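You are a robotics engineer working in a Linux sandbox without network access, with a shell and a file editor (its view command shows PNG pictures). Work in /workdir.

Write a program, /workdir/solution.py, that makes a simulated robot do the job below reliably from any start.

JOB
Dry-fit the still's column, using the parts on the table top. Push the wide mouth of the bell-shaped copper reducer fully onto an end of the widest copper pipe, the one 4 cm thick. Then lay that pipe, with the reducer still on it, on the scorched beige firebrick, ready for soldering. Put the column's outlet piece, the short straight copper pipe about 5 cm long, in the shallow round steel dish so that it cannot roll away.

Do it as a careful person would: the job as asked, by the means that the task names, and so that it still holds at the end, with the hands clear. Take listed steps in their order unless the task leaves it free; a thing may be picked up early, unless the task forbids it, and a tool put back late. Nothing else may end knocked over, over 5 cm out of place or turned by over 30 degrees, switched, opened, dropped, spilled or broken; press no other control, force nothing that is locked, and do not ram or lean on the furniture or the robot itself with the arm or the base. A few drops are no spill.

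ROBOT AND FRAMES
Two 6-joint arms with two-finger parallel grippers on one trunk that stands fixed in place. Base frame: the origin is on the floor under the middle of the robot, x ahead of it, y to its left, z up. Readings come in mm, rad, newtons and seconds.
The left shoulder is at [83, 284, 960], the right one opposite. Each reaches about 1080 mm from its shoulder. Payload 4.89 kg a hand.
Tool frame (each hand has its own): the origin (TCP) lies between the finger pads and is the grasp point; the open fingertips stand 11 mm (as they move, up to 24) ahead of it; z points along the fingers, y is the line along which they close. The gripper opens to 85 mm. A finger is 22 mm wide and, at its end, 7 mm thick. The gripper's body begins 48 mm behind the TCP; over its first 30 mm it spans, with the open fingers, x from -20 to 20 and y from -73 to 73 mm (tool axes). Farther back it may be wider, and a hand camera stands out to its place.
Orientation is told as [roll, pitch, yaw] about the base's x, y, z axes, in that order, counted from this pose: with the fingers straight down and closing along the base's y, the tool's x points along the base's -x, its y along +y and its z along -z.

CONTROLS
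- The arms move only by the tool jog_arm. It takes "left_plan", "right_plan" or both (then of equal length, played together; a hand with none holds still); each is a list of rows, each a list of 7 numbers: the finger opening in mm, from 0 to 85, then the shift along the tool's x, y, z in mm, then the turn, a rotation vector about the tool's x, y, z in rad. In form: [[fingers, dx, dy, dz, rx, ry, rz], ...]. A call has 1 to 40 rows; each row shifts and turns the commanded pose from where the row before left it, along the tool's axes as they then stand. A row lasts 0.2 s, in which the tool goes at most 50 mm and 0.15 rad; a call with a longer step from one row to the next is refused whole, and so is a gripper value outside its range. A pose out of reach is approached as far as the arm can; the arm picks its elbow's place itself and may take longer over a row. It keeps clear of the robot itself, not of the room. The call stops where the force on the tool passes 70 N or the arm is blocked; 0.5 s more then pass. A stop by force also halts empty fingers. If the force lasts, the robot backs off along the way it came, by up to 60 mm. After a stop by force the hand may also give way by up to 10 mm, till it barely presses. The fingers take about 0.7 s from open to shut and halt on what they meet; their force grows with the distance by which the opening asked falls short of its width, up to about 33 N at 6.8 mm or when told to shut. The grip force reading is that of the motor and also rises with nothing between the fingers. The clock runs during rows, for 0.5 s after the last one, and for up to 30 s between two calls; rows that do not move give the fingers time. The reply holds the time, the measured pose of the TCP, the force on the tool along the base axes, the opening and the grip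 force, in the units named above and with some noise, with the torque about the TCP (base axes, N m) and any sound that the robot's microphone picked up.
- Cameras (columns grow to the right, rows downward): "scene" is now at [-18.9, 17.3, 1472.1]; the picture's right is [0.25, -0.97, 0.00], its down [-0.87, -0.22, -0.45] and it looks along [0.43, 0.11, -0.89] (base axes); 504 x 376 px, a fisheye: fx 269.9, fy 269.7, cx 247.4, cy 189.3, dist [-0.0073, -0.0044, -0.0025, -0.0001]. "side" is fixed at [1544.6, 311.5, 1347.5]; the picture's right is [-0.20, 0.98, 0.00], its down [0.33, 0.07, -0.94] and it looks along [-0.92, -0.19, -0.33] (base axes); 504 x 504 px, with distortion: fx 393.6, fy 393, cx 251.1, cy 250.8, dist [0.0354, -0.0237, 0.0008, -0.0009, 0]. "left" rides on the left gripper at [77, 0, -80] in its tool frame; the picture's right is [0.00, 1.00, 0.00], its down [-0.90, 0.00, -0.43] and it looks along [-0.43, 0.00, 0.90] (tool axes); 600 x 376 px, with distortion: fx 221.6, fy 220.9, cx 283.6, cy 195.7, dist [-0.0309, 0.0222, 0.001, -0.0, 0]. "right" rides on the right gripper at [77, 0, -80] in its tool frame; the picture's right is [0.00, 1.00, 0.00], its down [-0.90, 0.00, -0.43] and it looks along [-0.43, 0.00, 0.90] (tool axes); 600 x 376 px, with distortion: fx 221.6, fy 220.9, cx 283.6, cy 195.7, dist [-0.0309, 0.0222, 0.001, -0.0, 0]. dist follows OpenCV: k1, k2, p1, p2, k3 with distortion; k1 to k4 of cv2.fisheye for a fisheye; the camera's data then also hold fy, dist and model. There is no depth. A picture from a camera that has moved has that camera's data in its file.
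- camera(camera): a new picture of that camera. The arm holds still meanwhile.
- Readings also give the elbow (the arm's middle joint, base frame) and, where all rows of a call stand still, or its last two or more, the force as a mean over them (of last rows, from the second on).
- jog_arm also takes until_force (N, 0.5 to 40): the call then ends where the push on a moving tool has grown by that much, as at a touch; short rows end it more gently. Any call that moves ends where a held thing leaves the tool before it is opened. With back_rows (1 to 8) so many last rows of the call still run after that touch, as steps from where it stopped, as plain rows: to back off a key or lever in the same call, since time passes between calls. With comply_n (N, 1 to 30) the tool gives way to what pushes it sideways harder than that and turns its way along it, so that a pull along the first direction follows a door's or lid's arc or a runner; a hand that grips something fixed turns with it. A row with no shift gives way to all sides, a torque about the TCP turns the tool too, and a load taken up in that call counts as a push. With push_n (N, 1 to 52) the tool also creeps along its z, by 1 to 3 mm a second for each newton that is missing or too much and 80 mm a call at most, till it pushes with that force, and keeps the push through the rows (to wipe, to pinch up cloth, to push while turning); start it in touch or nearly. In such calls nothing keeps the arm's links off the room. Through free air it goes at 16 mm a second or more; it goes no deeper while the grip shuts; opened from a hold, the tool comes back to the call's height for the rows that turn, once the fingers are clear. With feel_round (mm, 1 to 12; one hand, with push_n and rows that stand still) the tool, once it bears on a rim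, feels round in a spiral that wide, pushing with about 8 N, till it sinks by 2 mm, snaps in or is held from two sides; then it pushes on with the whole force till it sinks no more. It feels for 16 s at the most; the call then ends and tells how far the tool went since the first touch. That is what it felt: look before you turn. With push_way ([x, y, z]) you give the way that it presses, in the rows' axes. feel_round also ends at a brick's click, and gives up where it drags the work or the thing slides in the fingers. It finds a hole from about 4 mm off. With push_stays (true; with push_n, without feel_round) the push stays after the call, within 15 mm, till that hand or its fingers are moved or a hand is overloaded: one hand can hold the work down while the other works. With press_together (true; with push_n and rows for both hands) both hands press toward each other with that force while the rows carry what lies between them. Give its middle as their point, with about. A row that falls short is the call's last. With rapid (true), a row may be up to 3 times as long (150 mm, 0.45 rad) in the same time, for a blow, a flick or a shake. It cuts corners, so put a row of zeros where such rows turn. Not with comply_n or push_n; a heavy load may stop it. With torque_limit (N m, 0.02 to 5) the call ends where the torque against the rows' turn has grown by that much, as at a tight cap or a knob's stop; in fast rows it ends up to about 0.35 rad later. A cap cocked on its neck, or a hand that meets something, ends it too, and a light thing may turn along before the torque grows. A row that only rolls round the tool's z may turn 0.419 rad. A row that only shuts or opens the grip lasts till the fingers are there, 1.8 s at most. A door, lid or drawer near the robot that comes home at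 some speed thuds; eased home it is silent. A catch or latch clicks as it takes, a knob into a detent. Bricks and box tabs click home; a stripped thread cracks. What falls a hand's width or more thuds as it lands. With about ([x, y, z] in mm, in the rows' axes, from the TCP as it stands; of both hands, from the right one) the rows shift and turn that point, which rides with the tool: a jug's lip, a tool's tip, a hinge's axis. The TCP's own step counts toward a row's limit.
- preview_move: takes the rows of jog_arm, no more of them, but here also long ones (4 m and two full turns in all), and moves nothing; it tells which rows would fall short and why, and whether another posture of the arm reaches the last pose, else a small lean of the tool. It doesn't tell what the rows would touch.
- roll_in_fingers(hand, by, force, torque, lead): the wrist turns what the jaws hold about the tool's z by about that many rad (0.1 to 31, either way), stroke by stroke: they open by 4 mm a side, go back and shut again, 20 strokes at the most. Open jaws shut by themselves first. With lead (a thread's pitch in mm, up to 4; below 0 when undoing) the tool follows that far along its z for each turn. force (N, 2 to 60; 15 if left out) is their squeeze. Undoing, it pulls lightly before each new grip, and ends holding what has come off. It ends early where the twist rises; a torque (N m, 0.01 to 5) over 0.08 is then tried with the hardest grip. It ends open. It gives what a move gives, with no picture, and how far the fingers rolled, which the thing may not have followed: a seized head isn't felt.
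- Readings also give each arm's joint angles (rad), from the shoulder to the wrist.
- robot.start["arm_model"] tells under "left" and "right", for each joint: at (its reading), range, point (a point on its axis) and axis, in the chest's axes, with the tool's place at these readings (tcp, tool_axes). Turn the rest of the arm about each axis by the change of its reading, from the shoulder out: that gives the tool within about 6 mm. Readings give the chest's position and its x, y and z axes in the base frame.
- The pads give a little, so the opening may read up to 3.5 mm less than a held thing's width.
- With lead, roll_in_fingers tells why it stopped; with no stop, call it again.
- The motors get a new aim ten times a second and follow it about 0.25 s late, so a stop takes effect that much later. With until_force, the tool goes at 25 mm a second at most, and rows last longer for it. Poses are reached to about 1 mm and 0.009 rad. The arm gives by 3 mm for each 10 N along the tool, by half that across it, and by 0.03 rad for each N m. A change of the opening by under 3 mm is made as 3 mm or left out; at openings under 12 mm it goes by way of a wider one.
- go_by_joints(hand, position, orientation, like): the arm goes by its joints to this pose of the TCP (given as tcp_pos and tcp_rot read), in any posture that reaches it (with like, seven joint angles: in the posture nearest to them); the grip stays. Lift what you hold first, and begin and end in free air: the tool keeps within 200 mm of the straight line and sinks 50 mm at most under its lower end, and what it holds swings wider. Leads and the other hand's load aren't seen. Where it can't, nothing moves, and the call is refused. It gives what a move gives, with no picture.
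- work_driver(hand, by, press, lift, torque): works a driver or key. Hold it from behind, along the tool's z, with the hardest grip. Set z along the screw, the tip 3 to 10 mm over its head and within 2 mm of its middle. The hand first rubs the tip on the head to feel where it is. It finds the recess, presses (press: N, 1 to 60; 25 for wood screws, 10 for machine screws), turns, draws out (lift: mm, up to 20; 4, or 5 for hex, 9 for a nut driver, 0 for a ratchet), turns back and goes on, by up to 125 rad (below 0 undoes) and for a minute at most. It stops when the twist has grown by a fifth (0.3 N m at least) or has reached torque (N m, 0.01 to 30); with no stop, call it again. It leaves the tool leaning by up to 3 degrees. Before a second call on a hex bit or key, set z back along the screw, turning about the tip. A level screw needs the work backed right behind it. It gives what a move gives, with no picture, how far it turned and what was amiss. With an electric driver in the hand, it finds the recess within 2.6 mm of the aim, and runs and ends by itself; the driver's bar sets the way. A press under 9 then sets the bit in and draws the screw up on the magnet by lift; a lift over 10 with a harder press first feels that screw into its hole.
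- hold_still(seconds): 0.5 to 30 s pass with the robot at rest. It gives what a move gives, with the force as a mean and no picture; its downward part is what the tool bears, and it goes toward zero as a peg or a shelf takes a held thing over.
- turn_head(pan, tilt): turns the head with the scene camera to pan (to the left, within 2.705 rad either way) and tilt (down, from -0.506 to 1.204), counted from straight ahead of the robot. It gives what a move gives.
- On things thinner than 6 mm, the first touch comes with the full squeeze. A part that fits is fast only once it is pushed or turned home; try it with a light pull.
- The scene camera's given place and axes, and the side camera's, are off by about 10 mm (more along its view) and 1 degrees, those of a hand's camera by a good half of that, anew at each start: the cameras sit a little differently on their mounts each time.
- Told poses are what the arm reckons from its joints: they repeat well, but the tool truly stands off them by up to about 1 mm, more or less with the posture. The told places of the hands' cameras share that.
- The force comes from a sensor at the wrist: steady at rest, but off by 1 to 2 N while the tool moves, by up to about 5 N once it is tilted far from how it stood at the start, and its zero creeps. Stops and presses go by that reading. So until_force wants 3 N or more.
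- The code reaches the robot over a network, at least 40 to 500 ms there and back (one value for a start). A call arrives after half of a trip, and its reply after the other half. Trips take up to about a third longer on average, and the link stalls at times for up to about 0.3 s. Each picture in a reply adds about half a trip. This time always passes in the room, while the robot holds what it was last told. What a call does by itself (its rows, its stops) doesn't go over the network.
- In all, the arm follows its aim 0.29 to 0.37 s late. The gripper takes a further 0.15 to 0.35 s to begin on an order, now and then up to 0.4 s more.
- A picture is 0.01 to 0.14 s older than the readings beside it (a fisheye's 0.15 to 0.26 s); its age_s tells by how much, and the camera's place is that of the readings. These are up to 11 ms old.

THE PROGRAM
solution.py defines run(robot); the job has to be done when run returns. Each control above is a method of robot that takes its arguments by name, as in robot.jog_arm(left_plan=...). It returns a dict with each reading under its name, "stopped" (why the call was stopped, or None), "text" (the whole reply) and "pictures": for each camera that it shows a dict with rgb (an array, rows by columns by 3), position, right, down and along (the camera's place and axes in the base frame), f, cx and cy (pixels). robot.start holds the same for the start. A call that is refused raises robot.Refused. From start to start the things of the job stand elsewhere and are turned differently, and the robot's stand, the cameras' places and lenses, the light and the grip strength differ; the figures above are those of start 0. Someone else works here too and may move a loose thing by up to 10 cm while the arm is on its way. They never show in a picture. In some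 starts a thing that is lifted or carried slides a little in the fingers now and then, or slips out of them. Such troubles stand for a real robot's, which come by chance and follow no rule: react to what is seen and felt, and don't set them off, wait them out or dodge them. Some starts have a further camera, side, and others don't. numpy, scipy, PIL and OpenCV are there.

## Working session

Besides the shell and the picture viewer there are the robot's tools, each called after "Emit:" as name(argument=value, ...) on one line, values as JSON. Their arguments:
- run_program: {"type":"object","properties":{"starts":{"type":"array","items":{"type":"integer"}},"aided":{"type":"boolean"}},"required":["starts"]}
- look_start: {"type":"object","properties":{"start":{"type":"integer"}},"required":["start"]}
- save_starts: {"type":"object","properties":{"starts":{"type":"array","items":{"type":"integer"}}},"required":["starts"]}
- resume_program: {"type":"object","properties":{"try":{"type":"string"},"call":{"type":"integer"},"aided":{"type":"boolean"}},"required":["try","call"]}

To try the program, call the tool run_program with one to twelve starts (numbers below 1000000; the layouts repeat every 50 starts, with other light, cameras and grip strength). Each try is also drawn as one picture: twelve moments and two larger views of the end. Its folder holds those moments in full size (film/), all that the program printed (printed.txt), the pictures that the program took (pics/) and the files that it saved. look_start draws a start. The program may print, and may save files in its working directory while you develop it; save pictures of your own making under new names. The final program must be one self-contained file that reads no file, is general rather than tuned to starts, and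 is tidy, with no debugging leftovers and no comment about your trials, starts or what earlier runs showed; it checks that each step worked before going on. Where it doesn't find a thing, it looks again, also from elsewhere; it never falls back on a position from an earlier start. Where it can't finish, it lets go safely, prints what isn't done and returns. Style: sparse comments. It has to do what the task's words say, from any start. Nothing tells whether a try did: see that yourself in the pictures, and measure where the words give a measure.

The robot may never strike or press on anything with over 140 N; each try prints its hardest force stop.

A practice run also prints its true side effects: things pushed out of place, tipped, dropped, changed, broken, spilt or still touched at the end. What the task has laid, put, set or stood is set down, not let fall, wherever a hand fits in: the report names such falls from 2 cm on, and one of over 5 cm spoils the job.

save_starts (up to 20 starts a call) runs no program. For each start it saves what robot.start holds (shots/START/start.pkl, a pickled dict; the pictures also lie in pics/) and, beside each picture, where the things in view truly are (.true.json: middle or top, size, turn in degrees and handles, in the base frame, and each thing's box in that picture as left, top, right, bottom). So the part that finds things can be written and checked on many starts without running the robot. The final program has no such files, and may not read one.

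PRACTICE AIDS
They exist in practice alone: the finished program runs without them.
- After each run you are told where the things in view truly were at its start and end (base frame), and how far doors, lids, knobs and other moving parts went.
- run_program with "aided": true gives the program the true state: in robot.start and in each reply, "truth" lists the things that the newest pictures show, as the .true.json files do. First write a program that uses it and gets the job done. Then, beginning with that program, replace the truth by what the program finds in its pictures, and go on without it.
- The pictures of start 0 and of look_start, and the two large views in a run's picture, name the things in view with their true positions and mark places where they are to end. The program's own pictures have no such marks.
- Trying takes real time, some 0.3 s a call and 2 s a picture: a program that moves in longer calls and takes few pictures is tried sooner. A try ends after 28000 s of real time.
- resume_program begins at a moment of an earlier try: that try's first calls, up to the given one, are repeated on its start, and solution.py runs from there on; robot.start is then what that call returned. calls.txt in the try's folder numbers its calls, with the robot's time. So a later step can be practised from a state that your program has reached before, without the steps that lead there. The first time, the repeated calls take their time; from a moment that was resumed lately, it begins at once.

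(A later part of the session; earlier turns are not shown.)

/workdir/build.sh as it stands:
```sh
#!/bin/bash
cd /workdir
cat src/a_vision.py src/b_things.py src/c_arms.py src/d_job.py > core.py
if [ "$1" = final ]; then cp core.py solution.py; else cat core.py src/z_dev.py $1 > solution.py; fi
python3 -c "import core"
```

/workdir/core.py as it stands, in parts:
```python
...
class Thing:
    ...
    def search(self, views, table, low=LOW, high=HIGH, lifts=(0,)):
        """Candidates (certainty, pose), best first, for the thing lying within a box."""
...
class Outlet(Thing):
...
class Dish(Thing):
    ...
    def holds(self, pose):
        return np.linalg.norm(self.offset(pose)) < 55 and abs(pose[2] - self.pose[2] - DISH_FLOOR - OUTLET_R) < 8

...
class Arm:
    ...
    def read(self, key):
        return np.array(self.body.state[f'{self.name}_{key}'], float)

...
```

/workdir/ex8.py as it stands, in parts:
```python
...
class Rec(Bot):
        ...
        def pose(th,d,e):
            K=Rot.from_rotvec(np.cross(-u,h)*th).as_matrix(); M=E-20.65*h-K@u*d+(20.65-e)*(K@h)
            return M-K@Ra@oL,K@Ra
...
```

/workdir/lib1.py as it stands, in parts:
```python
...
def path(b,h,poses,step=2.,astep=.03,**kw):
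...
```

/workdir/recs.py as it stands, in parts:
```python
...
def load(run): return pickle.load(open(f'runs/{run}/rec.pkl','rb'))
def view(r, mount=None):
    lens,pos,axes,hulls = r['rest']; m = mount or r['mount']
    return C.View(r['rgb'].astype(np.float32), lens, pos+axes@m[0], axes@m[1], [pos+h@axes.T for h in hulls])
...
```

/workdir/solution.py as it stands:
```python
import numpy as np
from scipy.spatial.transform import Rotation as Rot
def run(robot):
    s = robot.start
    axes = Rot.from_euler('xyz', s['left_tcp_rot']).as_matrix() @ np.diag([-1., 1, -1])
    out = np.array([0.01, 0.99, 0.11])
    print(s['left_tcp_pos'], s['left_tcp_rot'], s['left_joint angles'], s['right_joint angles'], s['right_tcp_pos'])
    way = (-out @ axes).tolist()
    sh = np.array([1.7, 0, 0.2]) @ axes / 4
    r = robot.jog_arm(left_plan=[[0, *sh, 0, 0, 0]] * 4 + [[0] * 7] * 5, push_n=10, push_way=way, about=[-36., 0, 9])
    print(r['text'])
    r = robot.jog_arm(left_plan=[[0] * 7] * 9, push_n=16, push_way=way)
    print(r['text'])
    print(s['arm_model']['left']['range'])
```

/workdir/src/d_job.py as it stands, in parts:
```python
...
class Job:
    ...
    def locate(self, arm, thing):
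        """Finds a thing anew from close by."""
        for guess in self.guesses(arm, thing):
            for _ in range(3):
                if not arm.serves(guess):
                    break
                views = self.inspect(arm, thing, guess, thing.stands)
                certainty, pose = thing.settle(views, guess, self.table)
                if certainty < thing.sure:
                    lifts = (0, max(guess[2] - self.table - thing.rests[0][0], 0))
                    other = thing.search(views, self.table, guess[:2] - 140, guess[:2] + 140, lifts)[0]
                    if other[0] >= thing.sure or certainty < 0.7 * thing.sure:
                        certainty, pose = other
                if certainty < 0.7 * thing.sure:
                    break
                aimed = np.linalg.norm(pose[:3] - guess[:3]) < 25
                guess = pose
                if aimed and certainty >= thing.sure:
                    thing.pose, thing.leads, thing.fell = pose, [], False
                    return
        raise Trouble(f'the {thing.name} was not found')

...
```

```bash
cd /workdir && python3 - <<'EOF'
p='src/d_job.py'; s=open(p).read()
def rep(a,b):
    global s
    assert s.count(a)==1,a
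    s=s.replace(a,b)
rep("""                guess = pose
                if aimed and certainty >= thing.sure:
""","""                expected = thing is self.outlet and thing in self.laid and self.dish.holds(pose)
                guess = pose
                if aimed and (expected or certainty >= thing.sure):
""")
open(p,'w').write(s)
EOF
./build.sh; cat recs.py | head -30; cat > tmp/emptydish.py <<'EOF'
import sys,re,glob; sys.path.insert(0,'/workdir')
from recs import *
import core
for d in sorted(glob.glob('/workdir/runs/033_*')):
    L=open(d+'/log.txt').read().split('\n')
    i=[k for k,l in enumerate(L) if 'settle dish' in l][-1]
    ids=[int(l.split()[3]) for l in L[:i] if '  shot' in l][-2:]
    dish=core.Dish(); dish.pose=np.array(eval(re.search(r'\[[^\]]*\]',L[i])[0])); dish.pose[3:]=np.radians(dish.pose[3:])
    R=load(d.split('/')[-1]); views=[view(R[k]) for k in ids]
    o=core.Outlet()
    res=o.search(views,891,dish.pose[:2]-60,dish.pose[:2]+60,(14,))
    print(d[-3:],[round(float(c),2) for c,p in res if dish.holds(p)][:3])
EOF
python3 tmp/emptydish.py
```

```text
import pickle, numpy as np, cv2, core as C
np.set_printoptions(suppress=True, precision=2, linewidth=200)
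def load(run): return pickle.load(open(f'runs/{run}/rec.pkl','rb'))
def view(r, mount=None):
    lens,pos,axes,hulls = r['rest']; m = mount or r['mount']
    return C.View(r['rgb'].astype(np.float32), lens, pos+axes@m[0], axes@m[1], [pos+h@axes.T for h in hulls])
def hview(r, mount=None):
    return C.View(r['rgb'].astype(np.float32), r['rest'][0], *(mount or r['mount']))
def draw(v, shape, pose, im=None, col=(0,255,0), s=2):
    if im is None: im = cv2.resize(np.clip(v.rgb,0,255).astype(np.uint8), None, fx=s, fy=s, interpolation=cv2.INTER_CUBIC)
    pose=np.atleast_2d(pose)
    loc = v.local(pose[:,:3]), C.axis_of(pose)@v.axes, C.UP@v.axes
    p,t,w = shape.outline(*(x.astype(np.float32) for x in loc))
    u,vv = v.pixels(*p)
    for a,b,ww in zip(u[0],vv[0],w[0]):
        if ww>0: cv2.circle(im,(int((a+.5)*s),int((b+.5)*s)),1,col,-1)
    return im
def save(ims,out,cols=2,scale=1):
    while len(ims)%cols: ims.append(np.zeros_like(ims[0]))
    m=np.vstack([np.hstack(ims[i:i+cols]) for i in range(0,len(ims),cols)])
    if scale!=1: m=cv2.resize(m,None,fx=scale,fy=scale,interpolation=cv2.INTER_AREA)
    cv2.imwrite(out,m[...,::-1])
151 [0.05, 0.01]
156 [0.09, 0.04, 0.02]
160 [0.06, 0.04, 0.01]
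163 [0.07, 0.01]
169 [0.04, 0.04, 0.03]
172 [0.07, 0.04, 0.03]
177 [0.08, 0.04, 0.05]
181 [0.07, 0.04, -0.04]
184 [0.03]
188 [0.06, 0.04, 0.0]
```

```bash
cd /workdir; grep -c "dev harness" solution.py
```

```text
1
```

Emit:
run_program(starts=[181,150,153,154,157,159,162,165])

```text
start 181: the program ran to its end; ended at 405 s after 191 calls; force stops 0; side effects: none; picture: runs/035_start181/film.png
truly, at the start (base frame, mm): wide copper pipe middle [703.0, -13.0, 911.0], turned -94.0 degrees; firebrick top [600.0, -380.0, 922.0], turned 90.0 degrees; short copper pipe middle [864.0, 230.0, 898.0], turned -5.0 degrees; steel parts dish middle [576.0, 464.0, 912.0], turned 16.0 degrees; medium copper pipe middle [626.0, 242.0, 901.0], turned -23.0 degrees; 29 cm thin copper pipe middle [688.0, 204.0, 898.0], turned -22.0 degrees; seventh bend of the large copper sheet middle [728.0, 247.0, 890.0], turned to 0.0 degrees (shut 0.0, open 45.0); eighth bend of the large copper sheet middle [728.0, 304.0, 890.0], turned to -0.0 degrees (shut 0.0, open 45.0); large copper sheet middle [728.0, 191.0, 890.0], turned 90.0 degrees; ninth bend of the large copper sheet middle [728.0, 361.0, 890.0], turned to -0.0 degrees (shut 0.0, open 45.0); sixth bend of the large copper sheet middle [728.0, 134.0, 890.0], turned to 0.0 degrees (shut 0.0, open 45.0); tenth bend of the large copper sheet middle [728.0, 418.0, 890.0], turned to -0.0 degrees (shut 0.0, open 45.0); copper tee middle [727.0, 463.0, 909.0], turned -40.0 degrees; copper tee middle [752.0, 442.0, 902.0], turned -35.0 degrees; fifth bend of the large copper sheet middle [728.0, 77.0, 890.0], turned to -0.0 degrees (shut 0.0, open 45.0); eleventh bend of the large copper sheet middle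 [728.0, 474.0, 890.0], turned to -0.0 degrees (shut 0.0, open 45.0)
truly, at the end (base frame, mm): wide copper pipe middle [600.0, -377.0, 942.0], turned 0.0 degrees; firebrick top [600.0, -380.0, 922.0], turned 90.0 degrees; short copper pipe middle [575.0, 462.0, 912.0], turned 172.0 degrees; steel parts dish middle [576.0, 464.0, 912.0], turned 16.0 degrees; firebrick middle [600.0, -380.0, 906.0], turned 90.0 degrees; copper reducer coupling middle [601.0, -216.0, 942.0], turned 0.0 degrees; copper tee middle [727.0, 462.0, 909.0], turned -40.0 degrees; tenth bend of the large copper sheet middle [728.0, 417.0, 890.0], turned to -0.0 degrees (shut 0.0, open 45.0); eleventh bend of the large copper sheet middle [728.0, 474.0, 890.0], turned to 0.0 degrees (shut 0.0, open 45.0); medium copper pipe middle [626.0, 242.0, 901.0], turned -23.0 degrees; copper tee middle [752.0, 442.0, 902.0], turned -35.0 degrees; ninth bend of the large copper sheet middle [728.0, 361.0, 890.0], turned to -0.0 degrees (shut 0.0, open 45.0); twelfth bend of the large copper sheet middle [728.0, 531.0, 890.0], turned to -0.0 degrees (shut 0.0, open 45.0); eighth bend of the large copper sheet middle [728.0, 304.0, 890.0], turned to -0.0 degrees (shut 0.0, open 45.0); flat copper ring middle [558.0, 676.0, 890.0], turned 90.0 degrees; seventh bend of the large copper sheet middle [728.0, 247.0, 890.0], turned to 0.0 degrees (shut 0.0, open 45.0)
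truly, parts that move: seventh bend of the large copper sheet turns from 0 (shut) to 45 (open) degrees: 0 at the start, 0 to 0 on the way, 0 at the end; eighth bend of the large copper sheet turns from 0 (shut) to 45 (open) degrees: -0 at the start, -0 to -0 on the way, -0 at the end; ninth bend of the large copper sheet turns from 0 (shut) to 45 (open) degrees: -0 at the start, -0 to -0 on the way, -0 at the end; sixth bend of the large copper sheet turns from 0 (shut) to 45 (open) degrees: 0 at the start, 0 to 0 on the way, 0 at the end; tenth bend of the large copper sheet turns from 0 (shut) to 45 (open) degrees: -0 at the start, -0 to -0 on the way, -0 at the end; fifth bend of the large copper sheet turns from 0 (shut) to 45 (open) degrees: -0 at the start, -0 to -0 on the way, -0 at the end; eleventh bend of the large copper sheet turns from 0 (shut) to 45 (open) degrees: -0 at the start, -0 to -0 on the way, 0 at the end; fourth bend of the large copper sheet turns from 0 (shut) to 45 (open) degrees: -0 at the start, -0 to -0 on the way, -0 at the end
TROUBLE 111.2 lift the wide pipe slipped out of the fingers
Done.

start 150: the program ran to its end; ended at 277 s after 146 calls; force stops 0; side effects: none; picture: runs/035_start150/film.png
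truly, at the start (base frame, mm): wide copper pipe middle [703.0, 37.0, 911.0], turned -94.0 degrees; firebrick top [600.0, -330.0, 922.0], turned 90.0 degrees; short copper pipe middle [864.0, 280.0, 898.0], turned -5.0 degrees; steel parts dish middle [595.0, 541.0, 912.0], turned 83.0 degrees; medium copper pipe middle [626.0, 292.0, 901.0], turned -23.0 degrees; first bend of the large copper sheet middle [728.0, -100.0, 890.0], turned to -0.0 degrees (shut 0.0, open 45.0); second bend of the large copper sheet middle [728.0, -43.0, 890.0], turned to -0.0 degrees (shut 0.0, open 45.0); firebrick middle [600.0, -330.0, 906.0], turned 90.0 degrees; 29 cm thin copper pipe middle [688.0, 254.0, 898.0], turned -22.0 degrees; third bend of the large copper sheet middle [728.0, 14.0, 890.0], turned to 0.0 degrees (shut 0.0, open 45.0); fourth bend of the large copper sheet middle [728.0, 71.0, 890.0], turned to -0.0 degrees (shut 0.0, open 45.0); large copper sheet middle [728.0, 241.0, 890.0], turned 90.0 degrees; seventh bend of the large copper sheet middle [728.0, 297.0, 890.0], turned to 0.0 degrees (shut 0.0, open 45.0); sixth bend of the large copper sheet middle [728.0, 184.0, 890.0], turned to 0.0 degrees (shut 0.0, open 45.0); eighth bend of the large copper sheet middle [728.0, 354.0, 890.0], turned to -0.0 degrees (shut 0.0, open 45.0); fifth bend of the large copper sheet middle [728.0, 127.0, 890.0], turned to -0.0 degrees (shut 0.0, open 45.0)
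truly, at the end (base frame, mm): wide copper pipe middle [600.0, -327.0, 942.0], turned 0.0 degrees; firebrick top [600.0, -330.0, 922.0], turned 90.0 degrees; short copper pipe middle [594.0, 538.0, 912.0], turned -4.0 degrees; steel parts dish middle [595.0, 541.0, 912.0], turned 83.0 degrees; firebrick middle [600.0, -330.0, 906.0], turned 90.0 degrees; medium copper pipe middle [626.0, 292.0, 902.0], turned -23.0 degrees; ninth bend of the large copper sheet middle [728.0, 411.0, 890.0], turned to 0.0 degrees (shut 0.0, open 45.0); tenth bend of the large copper sheet middle [728.0, 468.0, 890.0], turned to -0.0 degrees (shut 0.0, open 45.0); copper tee middle [729.0, 511.0, 909.0], turned -39.0 degrees; eighth bend of the large copper sheet middle [728.0, 354.0, 890.0], turned to -0.0 degrees (shut 0.0, open 45.0); copper tee middle [752.0, 492.0, 902.0], turned -35.0 degrees; eleventh bend of the large copper sheet middle [728.0, 524.0, 890.0], turned to -0.0 degrees (shut 0.0, open 45.0); 29 cm thin copper pipe middle [688.0, 254.0, 899.0], turned -22.0 degrees; seventh bend of the large copper sheet middle [728.0, 297.0, 890.0], turned to 0.0 degrees (shut 0.0, open 45.0); copper reducer coupling middle [600.0, -167.0, 942.0], turned 0.0 degrees; twelfth bend of the large copper sheet middle [728.0, 581.0, 890.0], turned to 0.0 degrees (shut 0.0, open 45.0)
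truly, parts that move: first bend of the large copper sheet turns from 0 (shut) to 45 (open) degrees: -0 at the start, -0 to -0 on the way, -0 at the end; second bend of the large copper sheet turns from 0 (shut) to 45 (open) degrees: -0 at the start, -0 to -0 on the way, -0 at the end; third bend of the large copper sheet turns from 0 (shut) to 45 (open) degrees: 0 at the start, 0 to 0 on the way, 0 at the end; fourth bend of the large copper sheet turns from 0 (shut) to 45 (open) degrees: -0 at the start, -0 to -0 on the way, 0 at the end; seventh bend of the large copper sheet turns from 0 (shut) to 45 (open) degrees: 0 at the start, 0 to 0 on the way, 0 at the end; sixth bend of the large copper sheet turns from 0 (shut) to 45 (open) degrees: 0 at the start, 0 to 0 on the way, 0 at the end; eighth bend of the large copper sheet turns from 0 (shut) to 45 (open) degrees: -0 at the start, -0 to -0 on the way, -0 at the end; fifth bend of the large copper sheet turns from 0 (shut) to 45 (open) degrees: -0 at the start, -0 to -0 on the way, -0 at the end
Done.

start 153: the program ran to its end; ended at 240 s after 145 calls; force stops 0; side effects: none; picture: runs/035_start153/film.png
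truly, at the start (base frame, mm): wide copper pipe middle [703.0, 37.0, 911.0], turned -94.0 degrees; firebrick top [600.0, -330.0, 922.0], turned 90.0 degrees; short copper pipe middle [864.0, 280.0, 898.0], turned -5.0 degrees; steel parts dish middle [586.0, 514.0, 912.0], turned -17.0 degrees; medium copper pipe middle [626.0, 292.0, 901.0], turned -23.0 degrees; 29 cm thin copper pipe middle [688.0, 254.0, 898.0], turned -22.0 degrees; ninth bend of the large copper sheet middle [728.0, 411.0, 890.0], turned to -0.0 degrees (shut 0.0, open 45.0); eighth bend of the large copper sheet middle [728.0, 354.0, 890.0], turned to -0.0 degrees (shut 0.0, open 45.0); tenth bend of the large copper sheet middle [728.0, 468.0, 890.0], turned to -0.0 degrees (shut 0.0, open 45.0); copper tee middle [727.0, 513.0, 909.0], turned -40.0 degrees; seventh bend of the large copper sheet middle [728.0, 297.0, 890.0], turned to 0.0 degrees (shut 0.0, open 45.0); copper tee middle [752.0, 492.0, 902.0], turned -35.0 degrees; eleventh bend of the large copper sheet middle [728.0, 524.0, 890.0], turned to -0.0 degrees (shut 0.0, open 45.0); first bend of the large copper sheet middle [728.0, -100.0, 890.0], turned to -0.0 degrees (shut 0.0, open 45.0); large copper sheet middle [728.0, 241.0, 890.0], turned 90.0 degrees; second bend of the large copper sheet middle [728.0, -43.0, 890.0], turned to -0.0 degrees (shut 0.0, open 45.0)
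truly, at the end (base frame, mm): wide copper pipe middle [599.0, -329.0, 942.0], turned 0.0 degrees; firebrick top [600.0, -330.0, 922.0], turned 90.0 degrees; short copper pipe middle [588.0, 513.0, 912.0], turned -4.0 degrees; steel parts dish middle [586.0, 514.0, 912.0], turned -17.0 degrees; firebrick middle [600.0, -330.0, 906.0], turned 90.0 degrees; medium copper pipe middle [626.0, 292.0, 901.0], turned -23.0 degrees; ninth bend of the large copper sheet middle [728.0, 411.0, 890.0], turned to -0.0 degrees (shut 0.0, open 45.0); copper tee middle [727.0, 513.0, 909.0], turned -40.0 degrees; tenth bend of the large copper sheet middle [728.0, 468.0, 890.0], turned to -0.0 degrees (shut 0.0, open 45.0); eighth bend of the large copper sheet middle [728.0, 354.0, 890.0], turned to -0.0 degrees (shut 0.0, open 45.0); copper tee middle [752.0, 492.0, 902.0], turned -35.0 degrees; eleventh bend of the large copper sheet middle [728.0, 524.0, 890.0], turned to -0.0 degrees (shut 0.0, open 45.0); 29 cm thin copper pipe middle [688.0, 254.0, 898.0], turned -22.0 degrees; copper reducer coupling middle [599.0, -169.0, 942.0], turned 0.0 degrees; seventh bend of the large copper sheet middle [728.0, 297.0, 890.0], turned to 0.0 degrees (shut 0.0, open 45.0); twelfth bend of the large copper sheet middle [728.0, 581.0, 890.0], turned to -0.0 degrees (shut 0.0, open 45.0)
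truly, parts that move: ninth bend of the large copper sheet turns from 0 (shut) to 45 (open) degrees: -0 at the start, -0 to -0 on the way, -0 at the end; eighth bend of the large copper sheet turns from 0 (shut) to 45 (open) degrees: -0 at the start, -0 to -0 on the way, -0 at the end; tenth bend of the large copper sheet turns from 0 (shut) to 45 (open) degrees: -0 at the start, -0 to -0 on the way, -0 at the end; seventh bend of the large copper sheet turns from 0 (shut) to 45 (open) degrees: 0 at the start, 0 to 0 on the way, 0 at the end; eleventh bend of the large copper sheet turns from 0 (shut) to 45 (open) degrees: -0 at the start, -0 to -0 on the way, -0 at the end; first bend of the large copper sheet turns from 0 (shut) to 45 (open) degrees: -0 at the start, -0 to -0 on the way, -0 at the end; second bend of the large copper sheet turns from 0 (shut) to 45 (open) degrees: -0 at the start, -0 to -0 on the way, -0 at the end; fifth bend of the large copper sheet turns from 0 (shut) to 45 (open) degrees: -0 at the start, -0 to -0 on the way, -0 at the end
Done.

start 154: the program ran to its end; ended at 340 s after 202 calls; force stops 0; side effects: none; picture: runs/035_start154/film.png
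truly, at the start (base frame, mm): wide copper pipe middle [703.0, -12.0, 911.0], turned -94.0 degrees; firebrick top [600.0, -380.0, 922.0], turned 90.0 degrees; short copper pipe middle [864.0, 230.0, 898.0], turned -5.0 degrees; steel parts dish middle [581.0, 451.0, 912.0], turned -103.0 degrees; medium copper pipe middle [626.0, 242.0, 901.0], turned -23.0 degrees; 29 cm thin copper pipe middle [688.0, 204.0, 898.0], turned -22.0 degrees; seventh bend of the large copper sheet middle [727.0, 248.0, 890.0], turned to 0.0 degrees (shut 0.0, open 45.0); large copper sheet middle [728.0, 191.0, 890.0], turned 90.0 degrees; eighth bend of the large copper sheet middle [727.0, 304.0, 890.0], turned to -0.0 degrees (shut 0.0, open 45.0); sixth bend of the large copper sheet middle [728.0, 134.0, 890.0], turned to 0.0 degrees (shut 0.0, open 45.0); ninth bend of the large copper sheet middle [727.0, 361.0, 890.0], turned to -0.0 degrees (shut 0.0, open 45.0); fifth bend of the large copper sheet middle [728.0, 78.0, 890.0], turned to -0.0 degrees (shut 0.0, open 45.0); copper reducer coupling middle [774.0, 64.0, 911.0], turned -109.0 degrees; firebrick middle [600.0, -380.0, 906.0], turned 90.0 degrees; tenth bend of the large copper sheet middle [727.0, 418.0, 890.0], turned to -0.0 degrees (shut 0.0, open 45.0); fourth bend of the large copper sheet middle [728.0, 21.0, 890.0], turned to -0.0 degrees (shut 0.0, open 45.0)
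truly, at the end (base frame, mm): wide copper pipe middle [598.0, -377.0, 942.0], turned 0.0 degrees; firebrick top [600.0, -380.0, 922.0], turned 90.0 degrees; short copper pipe middle [581.0, 451.0, 912.0], turned -3.0 degrees; steel parts dish middle [581.0, 451.0, 912.0], turned -103.0 degrees; firebrick middle [600.0, -380.0, 906.0], turned 90.0 degrees; copper reducer coupling middle [598.0, -217.0, 942.0], turned 0.0 degrees; copper tee middle [726.0, 463.0, 909.0], turned -40.0 degrees; tenth bend of the large copper sheet middle [727.0, 418.0, 890.0], turned to -0.0 degrees (shut 0.0, open 45.0); eleventh bend of the large copper sheet middle [727.0, 475.0, 890.0], turned to 0.0 degrees (shut 0.0, open 45.0); medium copper pipe middle [626.0, 242.0, 901.0], turned -23.0 degrees; copper tee middle [752.0, 442.0, 902.0], turned -35.0 degrees; ninth bend of the large copper sheet middle [727.0, 361.0, 890.0], turned to -0.0 degrees (shut 0.0, open 45.0); twelfth bend of the large copper sheet middle [727.0, 531.0, 890.0], turned to -0.0 degrees (shut 0.0, open 45.0); eighth bend of the large copper sheet middle [727.0, 304.0, 890.0], turned to -0.0 degrees (shut 0.0, open 45.0); flat copper ring middle [558.0, 676.0, 890.0], turned 90.0 degrees; seventh bend of the large copper sheet middle [727.0, 248.0, 890.0], turned to 0.0 degrees (shut 0.0, open 45.0)
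truly, parts that move: seventh bend of the large copper sheet turns from 0 (shut) to 45 (open) degrees: 0 at the start, 0 to 0 on the way, 0 at the end; eighth bend of the large copper sheet turns from 0 (shut) to 45 (open) degrees: -0 at the start, -0 to -0 on the way, -0 at the end; sixth bend of the large copper sheet turns from 0 (shut) to 45 (open) degrees: 0 at the start, 0 to 0 on the way, 0 at the end; ninth bend of the large copper sheet turns from 0 (shut) to 45 (open) degrees: -0 at the start, -0 to -0 on the way, -0 at the end; fifth bend of the large copper sheet turns from 0 (shut) to 45 (open) degrees: -0 at the start, -0 to -0 on the way, -0 at the end; tenth bend of the large copper sheet turns from 0 (shut) to 45 (open) degrees: -0 at the start, -0 to -0 on the way, -0 at the end; fourth bend of the large copper sheet turns from 0 (shut) to 45 (open) degrees: -0 at the start, -0 to -0 on the way, -0 at the end; first bend of the large copper sheet turns from 0 (shut) to 45 (open) degrees: -0 at the start, -0 to -0 on the way, -0 at the end
TROUBLE 146.5 line_up the right hand had a poor hold
TROUBLE 185.8 line_up the left hand had a poor hold
Done.

start 157: the program ran to its end; ended at 257 s after 160 calls; force stops 0; side effects: none; picture: runs/035_start157/film.png
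truly, at the start (base frame, mm): wide copper pipe middle [703.0, 37.0, 911.0], turned -94.0 degrees; firebrick top [600.0, -330.0, 922.0], turned 90.0 degrees; short copper pipe middle [864.0, 280.0, 898.0], turned -5.0 degrees; steel parts dish middle [564.0, 513.0, 912.0], turned -84.0 degrees; firebrick middle [600.0, -330.0, 906.0], turned 90.0 degrees; first bend of the large copper sheet middle [728.0, -100.0, 890.0], turned to -0.0 degrees (shut 0.0, open 45.0); medium copper pipe middle [626.0, 292.0, 901.0], turned -23.0 degrees; second bend of the large copper sheet middle [728.0, -43.0, 890.0], turned to -0.0 degrees (shut 0.0, open 45.0); third bend of the large copper sheet middle [728.0, 14.0, 890.0], turned to 0.0 degrees (shut 0.0, open 45.0); 29 cm thin copper pipe middle [688.0, 254.0, 898.0], turned -22.0 degrees; eighth bend of the large copper sheet middle [728.0, 354.0, 890.0], turned to -0.0 degrees (shut 0.0, open 45.0); ninth bend of the large copper sheet middle [728.0, 411.0, 890.0], turned to -0.0 degrees (shut 0.0, open 45.0); seventh bend of the large copper sheet middle [728.0, 297.0, 890.0], turned to 0.0 degrees (shut 0.0, open 45.0); fourth bend of the large copper sheet middle [728.0, 71.0, 890.0], turned to -0.0 degrees (shut 0.0, open 45.0); tenth bend of the large copper sheet middle [728.0, 468.0, 890.0], turned to -0.0 degrees (shut 0.0, open 45.0); copper tee middle [727.0, 513.0, 909.0], turned -40.0 degrees
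truly, at the end (base frame, mm): wide copper pipe middle [599.0, -326.0, 942.0], turned 0.0 degrees; firebrick top [600.0, -330.0, 922.0], turned 90.0 degrees; short copper pipe middle [563.0, 512.0, 912.0], turned -4.0 degrees; steel parts dish middle [564.0, 513.0, 912.0], turned -84.0 degrees; firebrick middle [600.0, -330.0, 906.0], turned 90.0 degrees; medium copper pipe middle [626.0, 292.0, 901.0], turned -23.0 degrees; ninth bend of the large copper sheet middle [728.0, 411.0, 890.0], turned to -0.0 degrees (shut 0.0, open 45.0); copper tee middle [727.0, 513.0, 909.0], turned -40.0 degrees; tenth bend of the large copper sheet middle [728.0, 468.0, 890.0], turned to -0.0 degrees (shut 0.0, open 45.0); eighth bend of the large copper sheet middle [728.0, 354.0, 890.0], turned to -0.0 degrees (shut 0.0, open 45.0); copper tee middle [752.0, 492.0, 902.0], turned -35.0 degrees; eleventh bend of the large copper sheet middle [728.0, 524.0, 890.0], turned to -0.0 degrees (shut 0.0, open 45.0); 29 cm thin copper pipe middle [688.0, 254.0, 898.0], turned -22.0 degrees; seventh bend of the large copper sheet middle [728.0, 297.0, 890.0], turned to 0.0 degrees (shut 0.0, open 45.0); copper reducer coupling middle [599.0, -166.0, 942.0], turned 0.0 degrees; twelfth bend of the large copper sheet middle [728.0, 581.0, 890.0], turned to 0.0 degrees (shut 0.0, open 45.0)
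truly, parts that move: first bend of the large copper sheet turns from 0 (shut) to 45 (open) degrees: -0 at the start, -0 to -0 on the way, -0 at the end; second bend of the large copper sheet turns from 0 (shut) to 45 (open) degrees: -0 at the start, -0 to -0 on the way, -0 at the end; third bend of the large copper sheet turns from 0 (shut) to 45 (open) degrees: 0 at the start, 0 to 0 on the way, 0 at the end; eighth bend of the large copper sheet turns from 0 (shut) to 45 (open) degrees: -0 at the start, -0 to -0 on the way, -0 at the end; ninth bend of the large copper sheet turns from 0 (shut) to 45 (open) degrees: -0 at the start, -0 to -0 on the way, -0 at the end; seventh bend of the large copper sheet turns from 0 (shut) to 45 (open) degrees: 0 at the start, 0 to 0 on the way, 0 at the end; fourth bend of the large copper sheet turns from 0 (shut) to 45 (open) degrees: -0 at the start, -0 to -0 on the way, -0 at the end; tenth bend of the large copper sheet turns from 0 (shut) to 45 (open) degrees: -0 at the start, -0 to -0 on the way, -0 at the end
Done.

start 159: the program ran to its end; ended at 334 s after 220 calls; force stops 0; side effects: firebrick was pushed out of place; picture: runs/035_start159/film.png
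truly, at the start (base frame, mm): wide copper pipe middle [703.0, -13.0, 911.0], turned -94.0 degrees; firebrick top [600.0, -380.0, 922.0], turned 90.0 degrees; short copper pipe middle [864.0, 230.0, 898.0], turned -5.0 degrees; steel parts dish middle [586.0, 469.0, 912.0], turned -92.0 degrees; firebrick middle [600.0, -380.0, 906.0], turned 90.0 degrees; medium copper pipe middle [626.0, 242.0, 901.0], turned -23.0 degrees; first bend of the large copper sheet middle [728.0, -150.0, 890.0], turned to -0.0 degrees (shut 0.0, open 45.0); 29 cm thin copper pipe middle [688.0, 204.0, 898.0], turned -22.0 degrees; second bend of the large copper sheet middle [728.0, -93.0, 890.0], turned to -0.0 degrees (shut 0.0, open 45.0); seventh bend of the large copper sheet middle [728.0, 247.0, 890.0], turned to 0.0 degrees (shut 0.0, open 45.0); large copper sheet middle [728.0, 191.0, 890.0], turned 90.0 degrees; third bend of the large copper sheet middle [728.0, -36.0, 890.0], turned to 0.0 degrees (shut 0.0, open 45.0); eighth bend of the large copper sheet middle [728.0, 304.0, 890.0], turned to -0.0 degrees (shut 0.0, open 45.0); sixth bend of the large copper sheet middle [728.0, 134.0, 890.0], turned to 0.0 degrees (shut 0.0, open 45.0); ninth bend of the large copper sheet middle [728.0, 361.0, 890.0], turned to -0.0 degrees (shut 0.0, open 45.0); fifth bend of the large copper sheet middle [728.0, 77.0, 890.0], turned to -0.0 degrees (shut 0.0, open 45.0)
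truly, at the end (base frame, mm): wide copper pipe middle [610.0, -502.0, 942.0], turned -21.0 degrees; firebrick top [609.0, -504.0, 922.0], turned 69.0 degrees; short copper pipe middle [585.0, 467.0, 912.0], turned -3.0 degrees; steel parts dish middle [586.0, 469.0, 912.0], turned -92.0 degrees; copper reducer coupling middle [668.0, -353.0, 942.0], turned -21.0 degrees; firebrick middle [609.0, -504.0, 906.0], turned 69.0 degrees; copper tee middle [729.0, 461.0, 909.0], turned -39.0 degrees; tenth bend of the large copper sheet middle [728.0, 417.0, 890.0], turned to -0.0 degrees (shut 0.0, open 45.0); eleventh bend of the large copper sheet middle [728.0, 474.0, 890.0], turned to -0.0 degrees (shut 0.0, open 45.0); medium copper pipe middle [626.0, 242.0, 902.0], turned -23.0 degrees; copper tee middle [752.0, 441.0, 902.0], turned -35.0 degrees; ninth bend of the large copper sheet middle [728.0, 361.0, 890.0], turned to 0.0 degrees (shut 0.0, open 45.0); twelfth bend of the large copper sheet middle [728.0, 531.0, 890.0], turned to -0.0 degrees (shut 0.0, open 45.0); eighth bend of the large copper sheet middle [728.0, 304.0, 890.0], turned to -0.0 degrees (shut 0.0, open 45.0); flat copper ring middle [558.0, 676.0, 890.0], turned 90.0 degrees; seventh bend of the large copper sheet middle [728.0, 247.0, 890.0], turned to 0.0 degrees (shut 0.0, open 45.0)
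truly, parts that move: first bend of the large copper sheet turns from 0 (shut) to 45 (open) degrees: -0 at the start, -0 to -0 on the way, -0 at the end; second bend of the large copper sheet turns from 0 (shut) to 45 (open) degrees: -0 at the start, -0 to -0 on the way, -0 at the end; seventh bend of the large copper sheet turns from 0 (shut) to 45 (open) degrees: 0 at the start, 0 to 0 on the way, 0 at the end; third bend of the large copper sheet turns from 0 (shut) to 45 (open) degrees: 0 at the start, 0 to 0 on the way, 0 at the end; eighth bend of the large copper sheet turns from 0 (shut) to 45 (open) degrees: -0 at the start, -0 to -0 on the way, -0 at the end; sixth bend of the large copper sheet turns from 0 (shut) to 45 (open) degrees: 0 at the start, 0 to 0 on the way, 0 at the end; ninth bend of the large copper sheet turns from 0 (shut) to 45 (open) degrees: -0 at the start, -0 to -0 on the way, 0 at the end; fifth bend of the large copper sheet turns from 0 (shut) to 45 (open) degrees: -0 at the start, -0 to -0 on the way, -0 at the end
TROUBLE 85.3 lift the wide pipe slipped out of the fingers
TROUBLE 169.0 line_up the right hand had a poor hold
Done.

start 162: the program ran to its end; ended at 283 s after 148 calls; force stops 0; side effects: none; picture: runs/035_start162/film.png
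truly, at the start (base frame, mm): wide copper pipe middle [653.0, -63.0, 911.0], turned -94.0 degrees; firebrick top [550.0, -430.0, 922.0], turned 90.0 degrees; short copper pipe middle [814.0, 180.0, 898.0], turned -5.0 degrees; steel parts dish middle [533.0, 399.0, 912.0], turned 87.0 degrees; medium copper pipe middle [576.0, 192.0, 901.0], turned -23.0 degrees; 29 cm thin copper pipe middle [638.0, 154.0, 898.0], turned -22.0 degrees; eighth bend of the large copper sheet middle [678.0, 254.0, 890.0], turned to -0.0 degrees (shut 0.0, open 45.0); seventh bend of the large copper sheet middle [678.0, 197.0, 890.0], turned to 0.0 degrees (shut 0.0, open 45.0); ninth bend of the large copper sheet middle [678.0, 311.0, 890.0], turned to -0.0 degrees (shut 0.0, open 45.0); large copper sheet middle [678.0, 141.0, 890.0], turned 90.0 degrees; tenth bend of the large copper sheet middle [678.0, 368.0, 890.0], turned to -0.0 degrees (shut 0.0, open 45.0); copper tee middle [677.0, 413.0, 909.0], turned -40.0 degrees; copper tee middle [702.0, 392.0, 902.0], turned -35.0 degrees; second bend of the large copper sheet middle [678.0, -143.0, 890.0], turned to -0.0 degrees (shut 0.0, open 45.0); third bend of the large copper sheet middle [678.0, -86.0, 890.0], turned to 0.0 degrees (shut 0.0, open 45.0); first bend of the large copper sheet middle [678.0, -200.0, 890.0], turned to -0.0 degrees (shut 0.0, open 45.0)
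truly, at the end (base frame, mm): wide copper pipe middle [550.0, -428.0, 942.0], turned 0.0 degrees; firebrick top [550.0, -430.0, 922.0], turned 90.0 degrees; short copper pipe middle [532.0, 396.0, 912.0], turned -6.0 degrees; steel parts dish middle [533.0, 399.0, 912.0], turned 87.0 degrees; firebrick middle [550.0, -430.0, 906.0], turned 90.0 degrees; copper reducer coupling middle [550.0, -267.0, 942.0], turned 0.0 degrees; copper tee middle [677.0, 413.0, 909.0], turned -40.0 degrees; eleventh bend of the large copper sheet middle [678.0, 424.0, 890.0], turned to 0.0 degrees (shut 0.0, open 45.0); twelfth bend of the large copper sheet middle [678.0, 481.0, 890.0], turned to -0.0 degrees (shut 0.0, open 45.0); copper tee middle [702.0, 392.0, 902.0], turned -35.0 degrees; tenth bend of the large copper sheet middle [678.0, 368.0, 890.0], turned to -0.0 degrees (shut 0.0, open 45.0); ninth bend of the large copper sheet middle [678.0, 311.0, 890.0], turned to -0.0 degrees (shut 0.0, open 45.0); flat copper ring middle [508.0, 626.0, 890.0], turned 90.0 degrees; right-angle copper elbow middle [769.0, 419.0, 900.0], turned 28.0 degrees; eighth bend of the large copper sheet middle [678.0, 254.0, 890.0], turned to -0.0 degrees (shut 0.0, open 45.0); medium copper pipe middle [576.0, 192.0, 901.0], turned -23.0 degrees
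truly, parts that move: eighth bend of the large copper sheet turns from 0 (shut) to 45 (open) degrees: -0 at the start, -0 to -0 on the way, -0 at the end; seventh bend of the large copper sheet turns from 0 (shut) to 45 (open) degrees: 0 at the start, 0 to 0 on the way, 0 at the end; ninth bend of the large copper sheet turns from 0 (shut) to 45 (open) degrees: -0 at the start, -0 to -0 on the way, -0 at the end; tenth bend of the large copper sheet turns from 0 (shut) to 45 (open) degrees: -0 at the start, -0 to -0 on the way, -0 at the end; second bend of the large copper sheet turns from 0 (shut) to 45 (open) degrees: -0 at the start, -0 to -0 on the way, -0 at the end; third bend of the large copper sheet turns from 0 (shut) to 45 (open) degrees: 0 at the start, 0 to 0 on the way, 0 at the end; first bend of the large copper sheet turns from 0 (shut) to 45 (open) degrees: -0 at the start, -0 to -0 on the way, -0 at the end; sixth bend of the large copper sheet turns from 0 (shut) to 45 (open) degrees: 0 at the start, 0 to 0 on the way, 0 at the end
Done.

start 165: the program ran to its end; ended at 273 s after 160 calls; force stops 0; side effects: none; picture: runs/035_start165/film.png
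truly, at the start (base frame, mm): wide copper pipe middle [653.0, 37.0, 911.0], turned -94.0 degrees; firebrick top [550.0, -330.0, 922.0], turned 90.0 degrees; short copper pipe middle [814.0, 280.0, 898.0], turned -5.0 degrees; steel parts dish middle [541.0, 525.0, 912.0], turned -93.0 degrees; medium copper pipe middle [576.0, 292.0, 901.0], turned -23.0 degrees; 29 cm thin copper pipe middle [638.0, 254.0, 898.0], turned -22.0 degrees; eighth bend of the large copper sheet middle [678.0, 354.0, 890.0], turned to -0.0 degrees (shut 0.0, open 45.0); seventh bend of the large copper sheet middle [678.0, 297.0, 890.0], turned to 0.0 degrees (shut 0.0, open 45.0); ninth bend of the large copper sheet middle [678.0, 411.0, 890.0], turned to -0.0 degrees (shut 0.0, open 45.0); large copper sheet middle [678.0, 241.0, 890.0], turned 90.0 degrees; tenth bend of the large copper sheet middle [678.0, 468.0, 890.0], turned to -0.0 degrees (shut 0.0, open 45.0); sixth bend of the large copper sheet middle [678.0, 184.0, 890.0], turned to 0.0 degrees (shut 0.0, open 45.0); copper tee middle [677.0, 513.0, 909.0], turned -40.0 degrees; copper tee middle [702.0, 492.0, 902.0], turned -35.0 degrees; eleventh bend of the large copper sheet middle [678.0, 524.0, 890.0], turned to -0.0 degrees (shut 0.0, open 45.0); second bend of the large copper sheet middle [678.0, -43.0, 890.0], turned to -0.0 degrees (shut 0.0, open 45.0)
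truly, at the end (base frame, mm): wide copper pipe middle [549.0, -329.0, 942.0], turned 0.0 degrees; firebrick top [550.0, -330.0, 922.0], turned 90.0 degrees; short copper pipe middle [540.0, 524.0, 912.0], turned -3.0 degrees; steel parts dish middle [541.0, 525.0, 912.0], turned -93.0 degrees; firebrick middle [550.0, -330.0, 906.0], turned 90.0 degrees; medium copper pipe middle [576.0, 292.0, 901.0], turned -23.0 degrees; ninth bend of the large copper sheet middle [678.0, 411.0, 890.0], turned to -0.0 degrees (shut 0.0, open 45.0); copper tee middle [677.0, 513.0, 909.0], turned -40.0 degrees; tenth bend of the large copper sheet middle [678.0, 468.0, 890.0], turned to -0.0 degrees (shut 0.0, open 45.0); copper tee middle [702.0, 492.0, 902.0], turned -35.0 degrees; eighth bend of the large copper sheet middle [678.0, 354.0, 890.0], turned to -0.0 degrees (shut 0.0, open 45.0); eleventh bend of the large copper sheet middle [678.0, 524.0, 890.0], turned to -0.0 degrees (shut 0.0, open 45.0); seventh bend of the large copper sheet middle [678.0, 297.0, 890.0], turned to 0.0 degrees (shut 0.0, open 45.0); 29 cm thin copper pipe middle [638.0, 254.0, 898.0], turned -22.0 degrees; twelfth bend of the large copper sheet middle [678.0, 581.0, 890.0], turned to -0.0 degrees (shut 0.0, open 45.0); copper reducer coupling middle [549.0, -168.0, 942.0], turned 0.0 degrees
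truly, parts that move: eighth bend of the large copper sheet turns from 0 (shut) to 45 (open) degrees: -0 at the start, -0 to -0 on the way, -0 at the end; seventh bend of the large copper sheet turns from 0 (shut) to 45 (open) degrees: 0 at the start, 0 to 0 on the way, 0 at the end; ninth bend of the large copper sheet turns from 0 (shut) to 45 (open) degrees: -0 at the start, -0 to -0 on the way, -0 at the end; tenth bend of the large copper sheet turns from 0 (shut) to 45 (open) degrees: -0 at the start, -0 to -0 on the way, -0 at the end; sixth bend of the large copper sheet turns from 0 (shut) to 45 (open) degrees: 0 at the start, 0 to 0 on the way, 0 at the end; eleventh bend of the large copper sheet turns from 0 (shut) to 45 (open) degrees: -0 at the start, -0 to -0 on the way, -0 at the end; second bend of the large copper sheet turns from 0 (shut) to 45 (open) degrees: -0 at the start, -0 to -0 on the way, -0 at the end; fifth bend of the large copper sheet turns from 0 (shut) to 45 (open) degrees: -0 at the start, -0 to -0 on the way, -0 at the end
Done.
```

```bash
cd /workdir; awk '$1>60 && $1<215' runs/035_start159/log.txt | cut -c1-175; echo ======; awk '$1>100 && $1<215' runs/035_start154/log.txt | grep "see_load\|TROUBLE\|lift\|holds_level\|feel_to\|settle" | cut -c1-150
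```

```text
  68.1    47   shot 16 right [665.3, -70.3, 1039.2]
  69.8    47   shot 17 right [769.8, 15.0, 1039.0]
  71.9    47   shot 18 right [706.5, -12.1, 1019.7]
  71.9    47 settle wide pipe 0.45 [704.3, -12.8, 909.9, 175.9, -0.8] [0.52, 0.55, 0.49, 0.37] red 0.13
  71.9    47 locate right wide pipe -> None [704.3, -12.8, 909.9, 175.9, -0.8]
  73.8    47   shot 19 right [717.3, -13.7, 960.9]
  73.8    47 has_slid 2 0.000
  73.8    47 still_there right wide pipe -> True 
  78.8    47 feel_to right [717.31, -13.72, 915.05] 5 -> False [716.2, -13.8, 914.0] F [-0.6, -0.8, -1.0]
  78.8    47   shot 20 right [716.2, -13.8, 914.0]
  78.8    47 has_slid -50 0.002
  78.8    47 still_there right wide pipe -> True 
  80.0    47 rest right -> [-0.4, -0.9, -0.7] Ty -0.101
  83.8    47 rest right -> [-0.6, -0.4, -6.0] Ty -0.187
  85.3    47 TROUBLE in lift the wide pipe slipped out of the fingers
  85.3    47 finger_room right wide pipe reducer -> 57.71 
  85.3    47 finger_room left reducer wide pipe -> 52.08 
  89.6    47   shot 21 right [650.3, 80.7, 1059.7]
  91.2    47   shot 22 right [753.5, 19.5, 1058.6]
  92.9    47   shot 23 right [818.2, -111.5, 1059.8]
  94.7    47   shot 24 right [637.9, -99.1, 1059.6]
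  94.7    52 search -> ((0.46,[705.6, -4.1, 910.2, 175.5, -0.7])) wide pipe
 100.7    52   shot 25 right [665.5, -60.8, 1040.2]
 102.3    52   shot 26 right [767.6, 18.4, 1041.2]
 103.8    52   shot 27 right [705.0, -3.9, 1020.0]
 103.8    53 settle wide pipe 0.45 [705.1, -4.0, 909.6, 175.5, -0.9] [0.53, 0.56, 0.5, 0.37] red 0.13
 103.8    53 locate right wide pipe -> None [705.1, -4.0, 909.6, 175.5, -0.9]
 105.5    53   shot 28 right [718.3, -5.0, 959.3]
 105.5    53 has_slid 2 0.000
 105.5    53 still_there right wide pipe -> True 
 109.4    53 feel_to right [718.03, -5.07, 914.85] 5 -> False [718.2, -5.2, 914.9] F [-0.5, -0.5, -0.3]
 109.4    53   shot 29 right [718.2, -5.2, 914.9]
 109.4    53 has_slid -46 0.001
 109.4    53 still_there right wide pipe -> True 
 110.7    53 rest right -> [-0.6, -0.5, -0.2] Ty -0.084
 115.3    53 rest right -> [-0.5, 1.1, 0.0] Ty -0.132
 116.9    53   shot 30 right [718.9, -5.8, 973.1]
 116.9    53 see_load right -> True [14.1, -0.3, 11.6, -180.3, 15.4]
 116.9    53 holds_level right -> True [708.5, -5.3, 958.2, -4.2, 0.3]
 116.9    53 lift right wide pipe -> True gap 40.9 gf 31.0 F [-0.5, -0.5, -5.3] T [0.06, -0.18, 0.03]
 116.9    53 pick right wide pipe -> None 
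 126.3    53   shot 31 left [809.6, 99.7, 1000.4]
 128.6    53   shot 32 left [779.1, 15.6, 999.2]
 129.9    53   shot 33 left [785.0, 60.1, 979.9]
 129.9    53 settle reducer 0.50 [774.5, 64.0, 911.3, 161.3, 19.6] [0.54, 0.54, 0.61, 0.46] red 0.13
 129.9    53 locate left reducer -> None [774.5, 64.0, 911.3, 161.3, 19.6]
 131.7    53   shot 34 left [759.5, 70.1, 963.6]
 131.7    54 still_there left reducer -> True 
 135.7    54 feel_to left [759.37, 69.17, 918.98] 5 -> False [759.6, 68.3, 919.3] F [-1.2, 0.9, 0.1]
 135.7    54   shot 35 left [759.6, 68.3, 919.3]
 135.7    54 still_there left reducer -> True 
 137.0    54 rest left -> [-1.2, 0.8, 0.6] Ty -0.196
 142.5    54 rest left -> [-0.9, 0.1, -0.7] Ty -0.098
 144.0    54 lift left reducer -> True gap 44.1 gf 31.5 F [-0.3, 0.8, -0.9] T [-0.1, 0.0, -0.03]
 144.0    54 pick left reducer -> None 
 146.1    54   shot 36 right [699.2, -144.8, 981.6]
 146.1    54 see_load right -> True [14.1, -0.0, 19.0, -180.0, -0.3]
 158.2    54 rest right -> [-0.2, 0.0, -2.2] Ty 0.079
 159.9    54 stop stopped in row 6 (right hand): the force on the tool changed by as muc
 159.9    54 feel_to right [718.6, -5.0, 907.7] 3.50 -> True [718.3, -5.0, 933.1] F [-1.0, 0.3, -1.7]
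 161.1    54 rest right -> [-1.0, 0.2, -2.0] Ty 0.118
 163.1    54 rest right -> [-0.1, 0.4, 0.2] Ty 0.117
 165.2    54 rest right -> [-0.6, 0.1, 3.9] Ty 0.077
 169.0    54 set_down right [705.1, -4.0, 909.6, -4.5, 0.9] -> None 
 169.0    54 put_back right -> None 
 169.0    54 TROUBLE in line_up the right hand had a poor hold
 170.3    54   shot 37 right [674.6, 58.9, 1044.4]
 172.2    54   shot 38 right [790.1, -60.8, 1043.9]
 173.6    54   shot 39 right [704.7, -4.6, 1023.3]
 173.6    54 settle wide pipe 0.42 [701.2, -4.1, 908.8, -4.5, 1.2] [0.5, 0.53, 0.35, 0.48] red 0.13
 173.6    54 locate right wide pipe -> None [701.2, -4.1, 908.8, -4.5, 1.2]
 175.4    54   shot 40 right [714.2, -4.4, 958.7]
 175.4    54 has_slid 2 0.000
 175.4    54 still_there right wide pipe -> True 
 179.3    54 feel_to right [714.17, -5.12, 914.13] 5 -> False [714.2, -4.9, 914.0] F [-0.4, -0.5, -0.2]
 179.3    54   shot 41 right [714.2, -4.9, 914.0]
 179.3    55 has_slid -46 0.002
 179.3    55 still_there right wide pipe -> True 
 180.6    55 rest right -> [-0.3, -0.4, -0.2] Ty -0.056
 185.1    55 rest right -> [-2.3, -0.5, -0.2] Ty -0.022
 186.6    55   shot 42 right [714.9, -4.9, 974.0]
 186.6    55 see_load right -> True [14.1, -0.2, 10.7, -180.2, 15.8]
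 186.6    55 holds_level right -> True [704.4, -4.3, 959.8, -4.4, 0.3]
 186.6    55 lift right wide pipe -> True gap 40.9 gf 30.8 F [-0.5, -0.4, -5.0] T [0.03, -0.17, -0.01]
 186.6    55 pick right wide pipe -> None 
 190.8    55   shot 43 right [700.1, -144.2, 980.6]
 190.8    55 see_load right -> True [14.1, -0.1, 11.9, -180.0, 14.4]
 190.8    55   shot 44 left [756.7, 330.3, 971.9]
 190.8    55 see_load left -> True [-16.4, -0.0, 5.8, -0.2, -10.4]
 195.9    55   shot 45 left [735.7, 66.1, 982.4]
 195.9    55 see_load left -> True [-16.0, -0.1, 8.6, -0.2, -14.3]
 197.8    55   shot 46 left [665.9, 66.6, 982.7]
 197.8    55 see_load left -> True [-16.2, -0.1, 8.6, -0.2, -14.1]
 197.8    56 find_pipe_end -> ([700.99, -3.76, 978.51],[0.01, 1.0, 0.08]) 
 199.7    56   shot 47 left [701.1, 43.7, 987.2]
 199.7    56 see_load left -> True [-16.2, 0.1, 8.8, -0.7, -14.5]
 199.7    56 find_pipe_end -> ([700.94, -3.86, 978.42],[0.0, 1.0, 0.08]) 
 199.7    56 line_up -> ([700.94, -3.86, 978.42],[0.0, 1.0, 0.08]) 
 201.5    56 rest left -> [0.2, 1.1, -0.2] Ty 0.220
 204.8    56 rest left -> [0.1, 1.2, -1.0] Ty 0.165
 206.9    56 press -> None 4 [688.3, 13.5, 983.8] F [0.6, 1.0, -1.0] T [-0.16, 0.07, 0.03]
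 211.2    56 press -> None 4 [698.0, 8.2, 984.1] F [-2.9, 3.3, -0.3] T [-0.18, 0.04, -0.1]
======
 108.2    54 settle reducer 0.49 [774.5, 63.3, 911.2, 161.1, 19.4] [0.53, 0.49, 0.61, 0.44] red 0.13
 114.8    54 feel_to left [759.3, 68.49, 918.88] 5 -> False [760.2, 68.5, 918.1] F [0.4, -0.4, -0.9]
 122.6    54 lift left reducer -> True gap 44.0 gf 42.2 F [0.2, -0.7, -1.7] T [0.11, 0.02, 0.0]
 124.9    54 see_load right -> True [14.6, 0.1, 17.2, 180.1, 6.5]
 139.2    54 feel_to right [716.5, -13.1, 907.8] 3.50 -> True [717.1, -12.9, 928.0] F [0.2, -0.1, -1.9]
 146.5    54 TROUBLE in line_up the right hand had a poor hold
 151.4    54 settle wide pipe 0.45 [700.1, -10.9, 909.4, -4.3, 0.5] [0.52, 0.54, 0.38, 0.5] red 0.09
 157.7    54 feel_to right [713.11, -11.9, 914.48] 5 -> False [712.8, -11.6, 913.6] F [0.7, 0.1, 1.0]
 165.4    55 see_load right -> True [14.2, -0.0, 1.3, 179.9, 15.6]
 165.4    55 holds_level right -> True [700.5, -10.8, 969.8, -4.3, -0.2]
 165.4    55 lift right wide pipe -> True gap 40.4 gf 42.9 F [0.5, 0.1, -3.5] T [-0.03, 0.02, 0.03]
 169.5    55 see_load right -> True [14.2, -0.1, 1.4, 179.9, 15.3]
 169.5    55 see_load left -> True [-18.6, -0.1, 15.5, 0.1, -10.5]
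 182.6    55 feel_to left [759.2, 68.7, 907.4] 3.50 -> True [759.1, 68.7, 929.3] F [1.1, 0.0, -0.1]
 185.8    55 TROUBLE in line_up the left hand had a poor hold
 190.1    55 settle reducer 0.49 [774.7, 63.0, 910.8, 161.1, 19.3] [0.53, 0.51, 0.62, 0.44] red 0.13
 196.3    55 feel_to left [759.52, 68.2, 918.41] 5 -> False [758.9, 68.3, 917.1] F [0.8, -0.6, -0.2]
 204.2    55 lift left reducer -> True gap 44.0 gf 42.5 F [0.3, -0.4, -2.6] T [0.07, 0.01, -0.01]
 206.8    56 see_load right -> True [14.2, 0.1, 1.9, 179.8, 15.9]
 206.8    56 see_load left -> True [-17.1, 0.1, 2.2, -0.0, -7.5]
 211.9    56 see_load left -> True [-17.4, -0.1, 2.3, 0.3, -7.5]
 214.1    56 see_load left -> True [-17.5, -0.2, 2.3, 0.5, -7.4]
```

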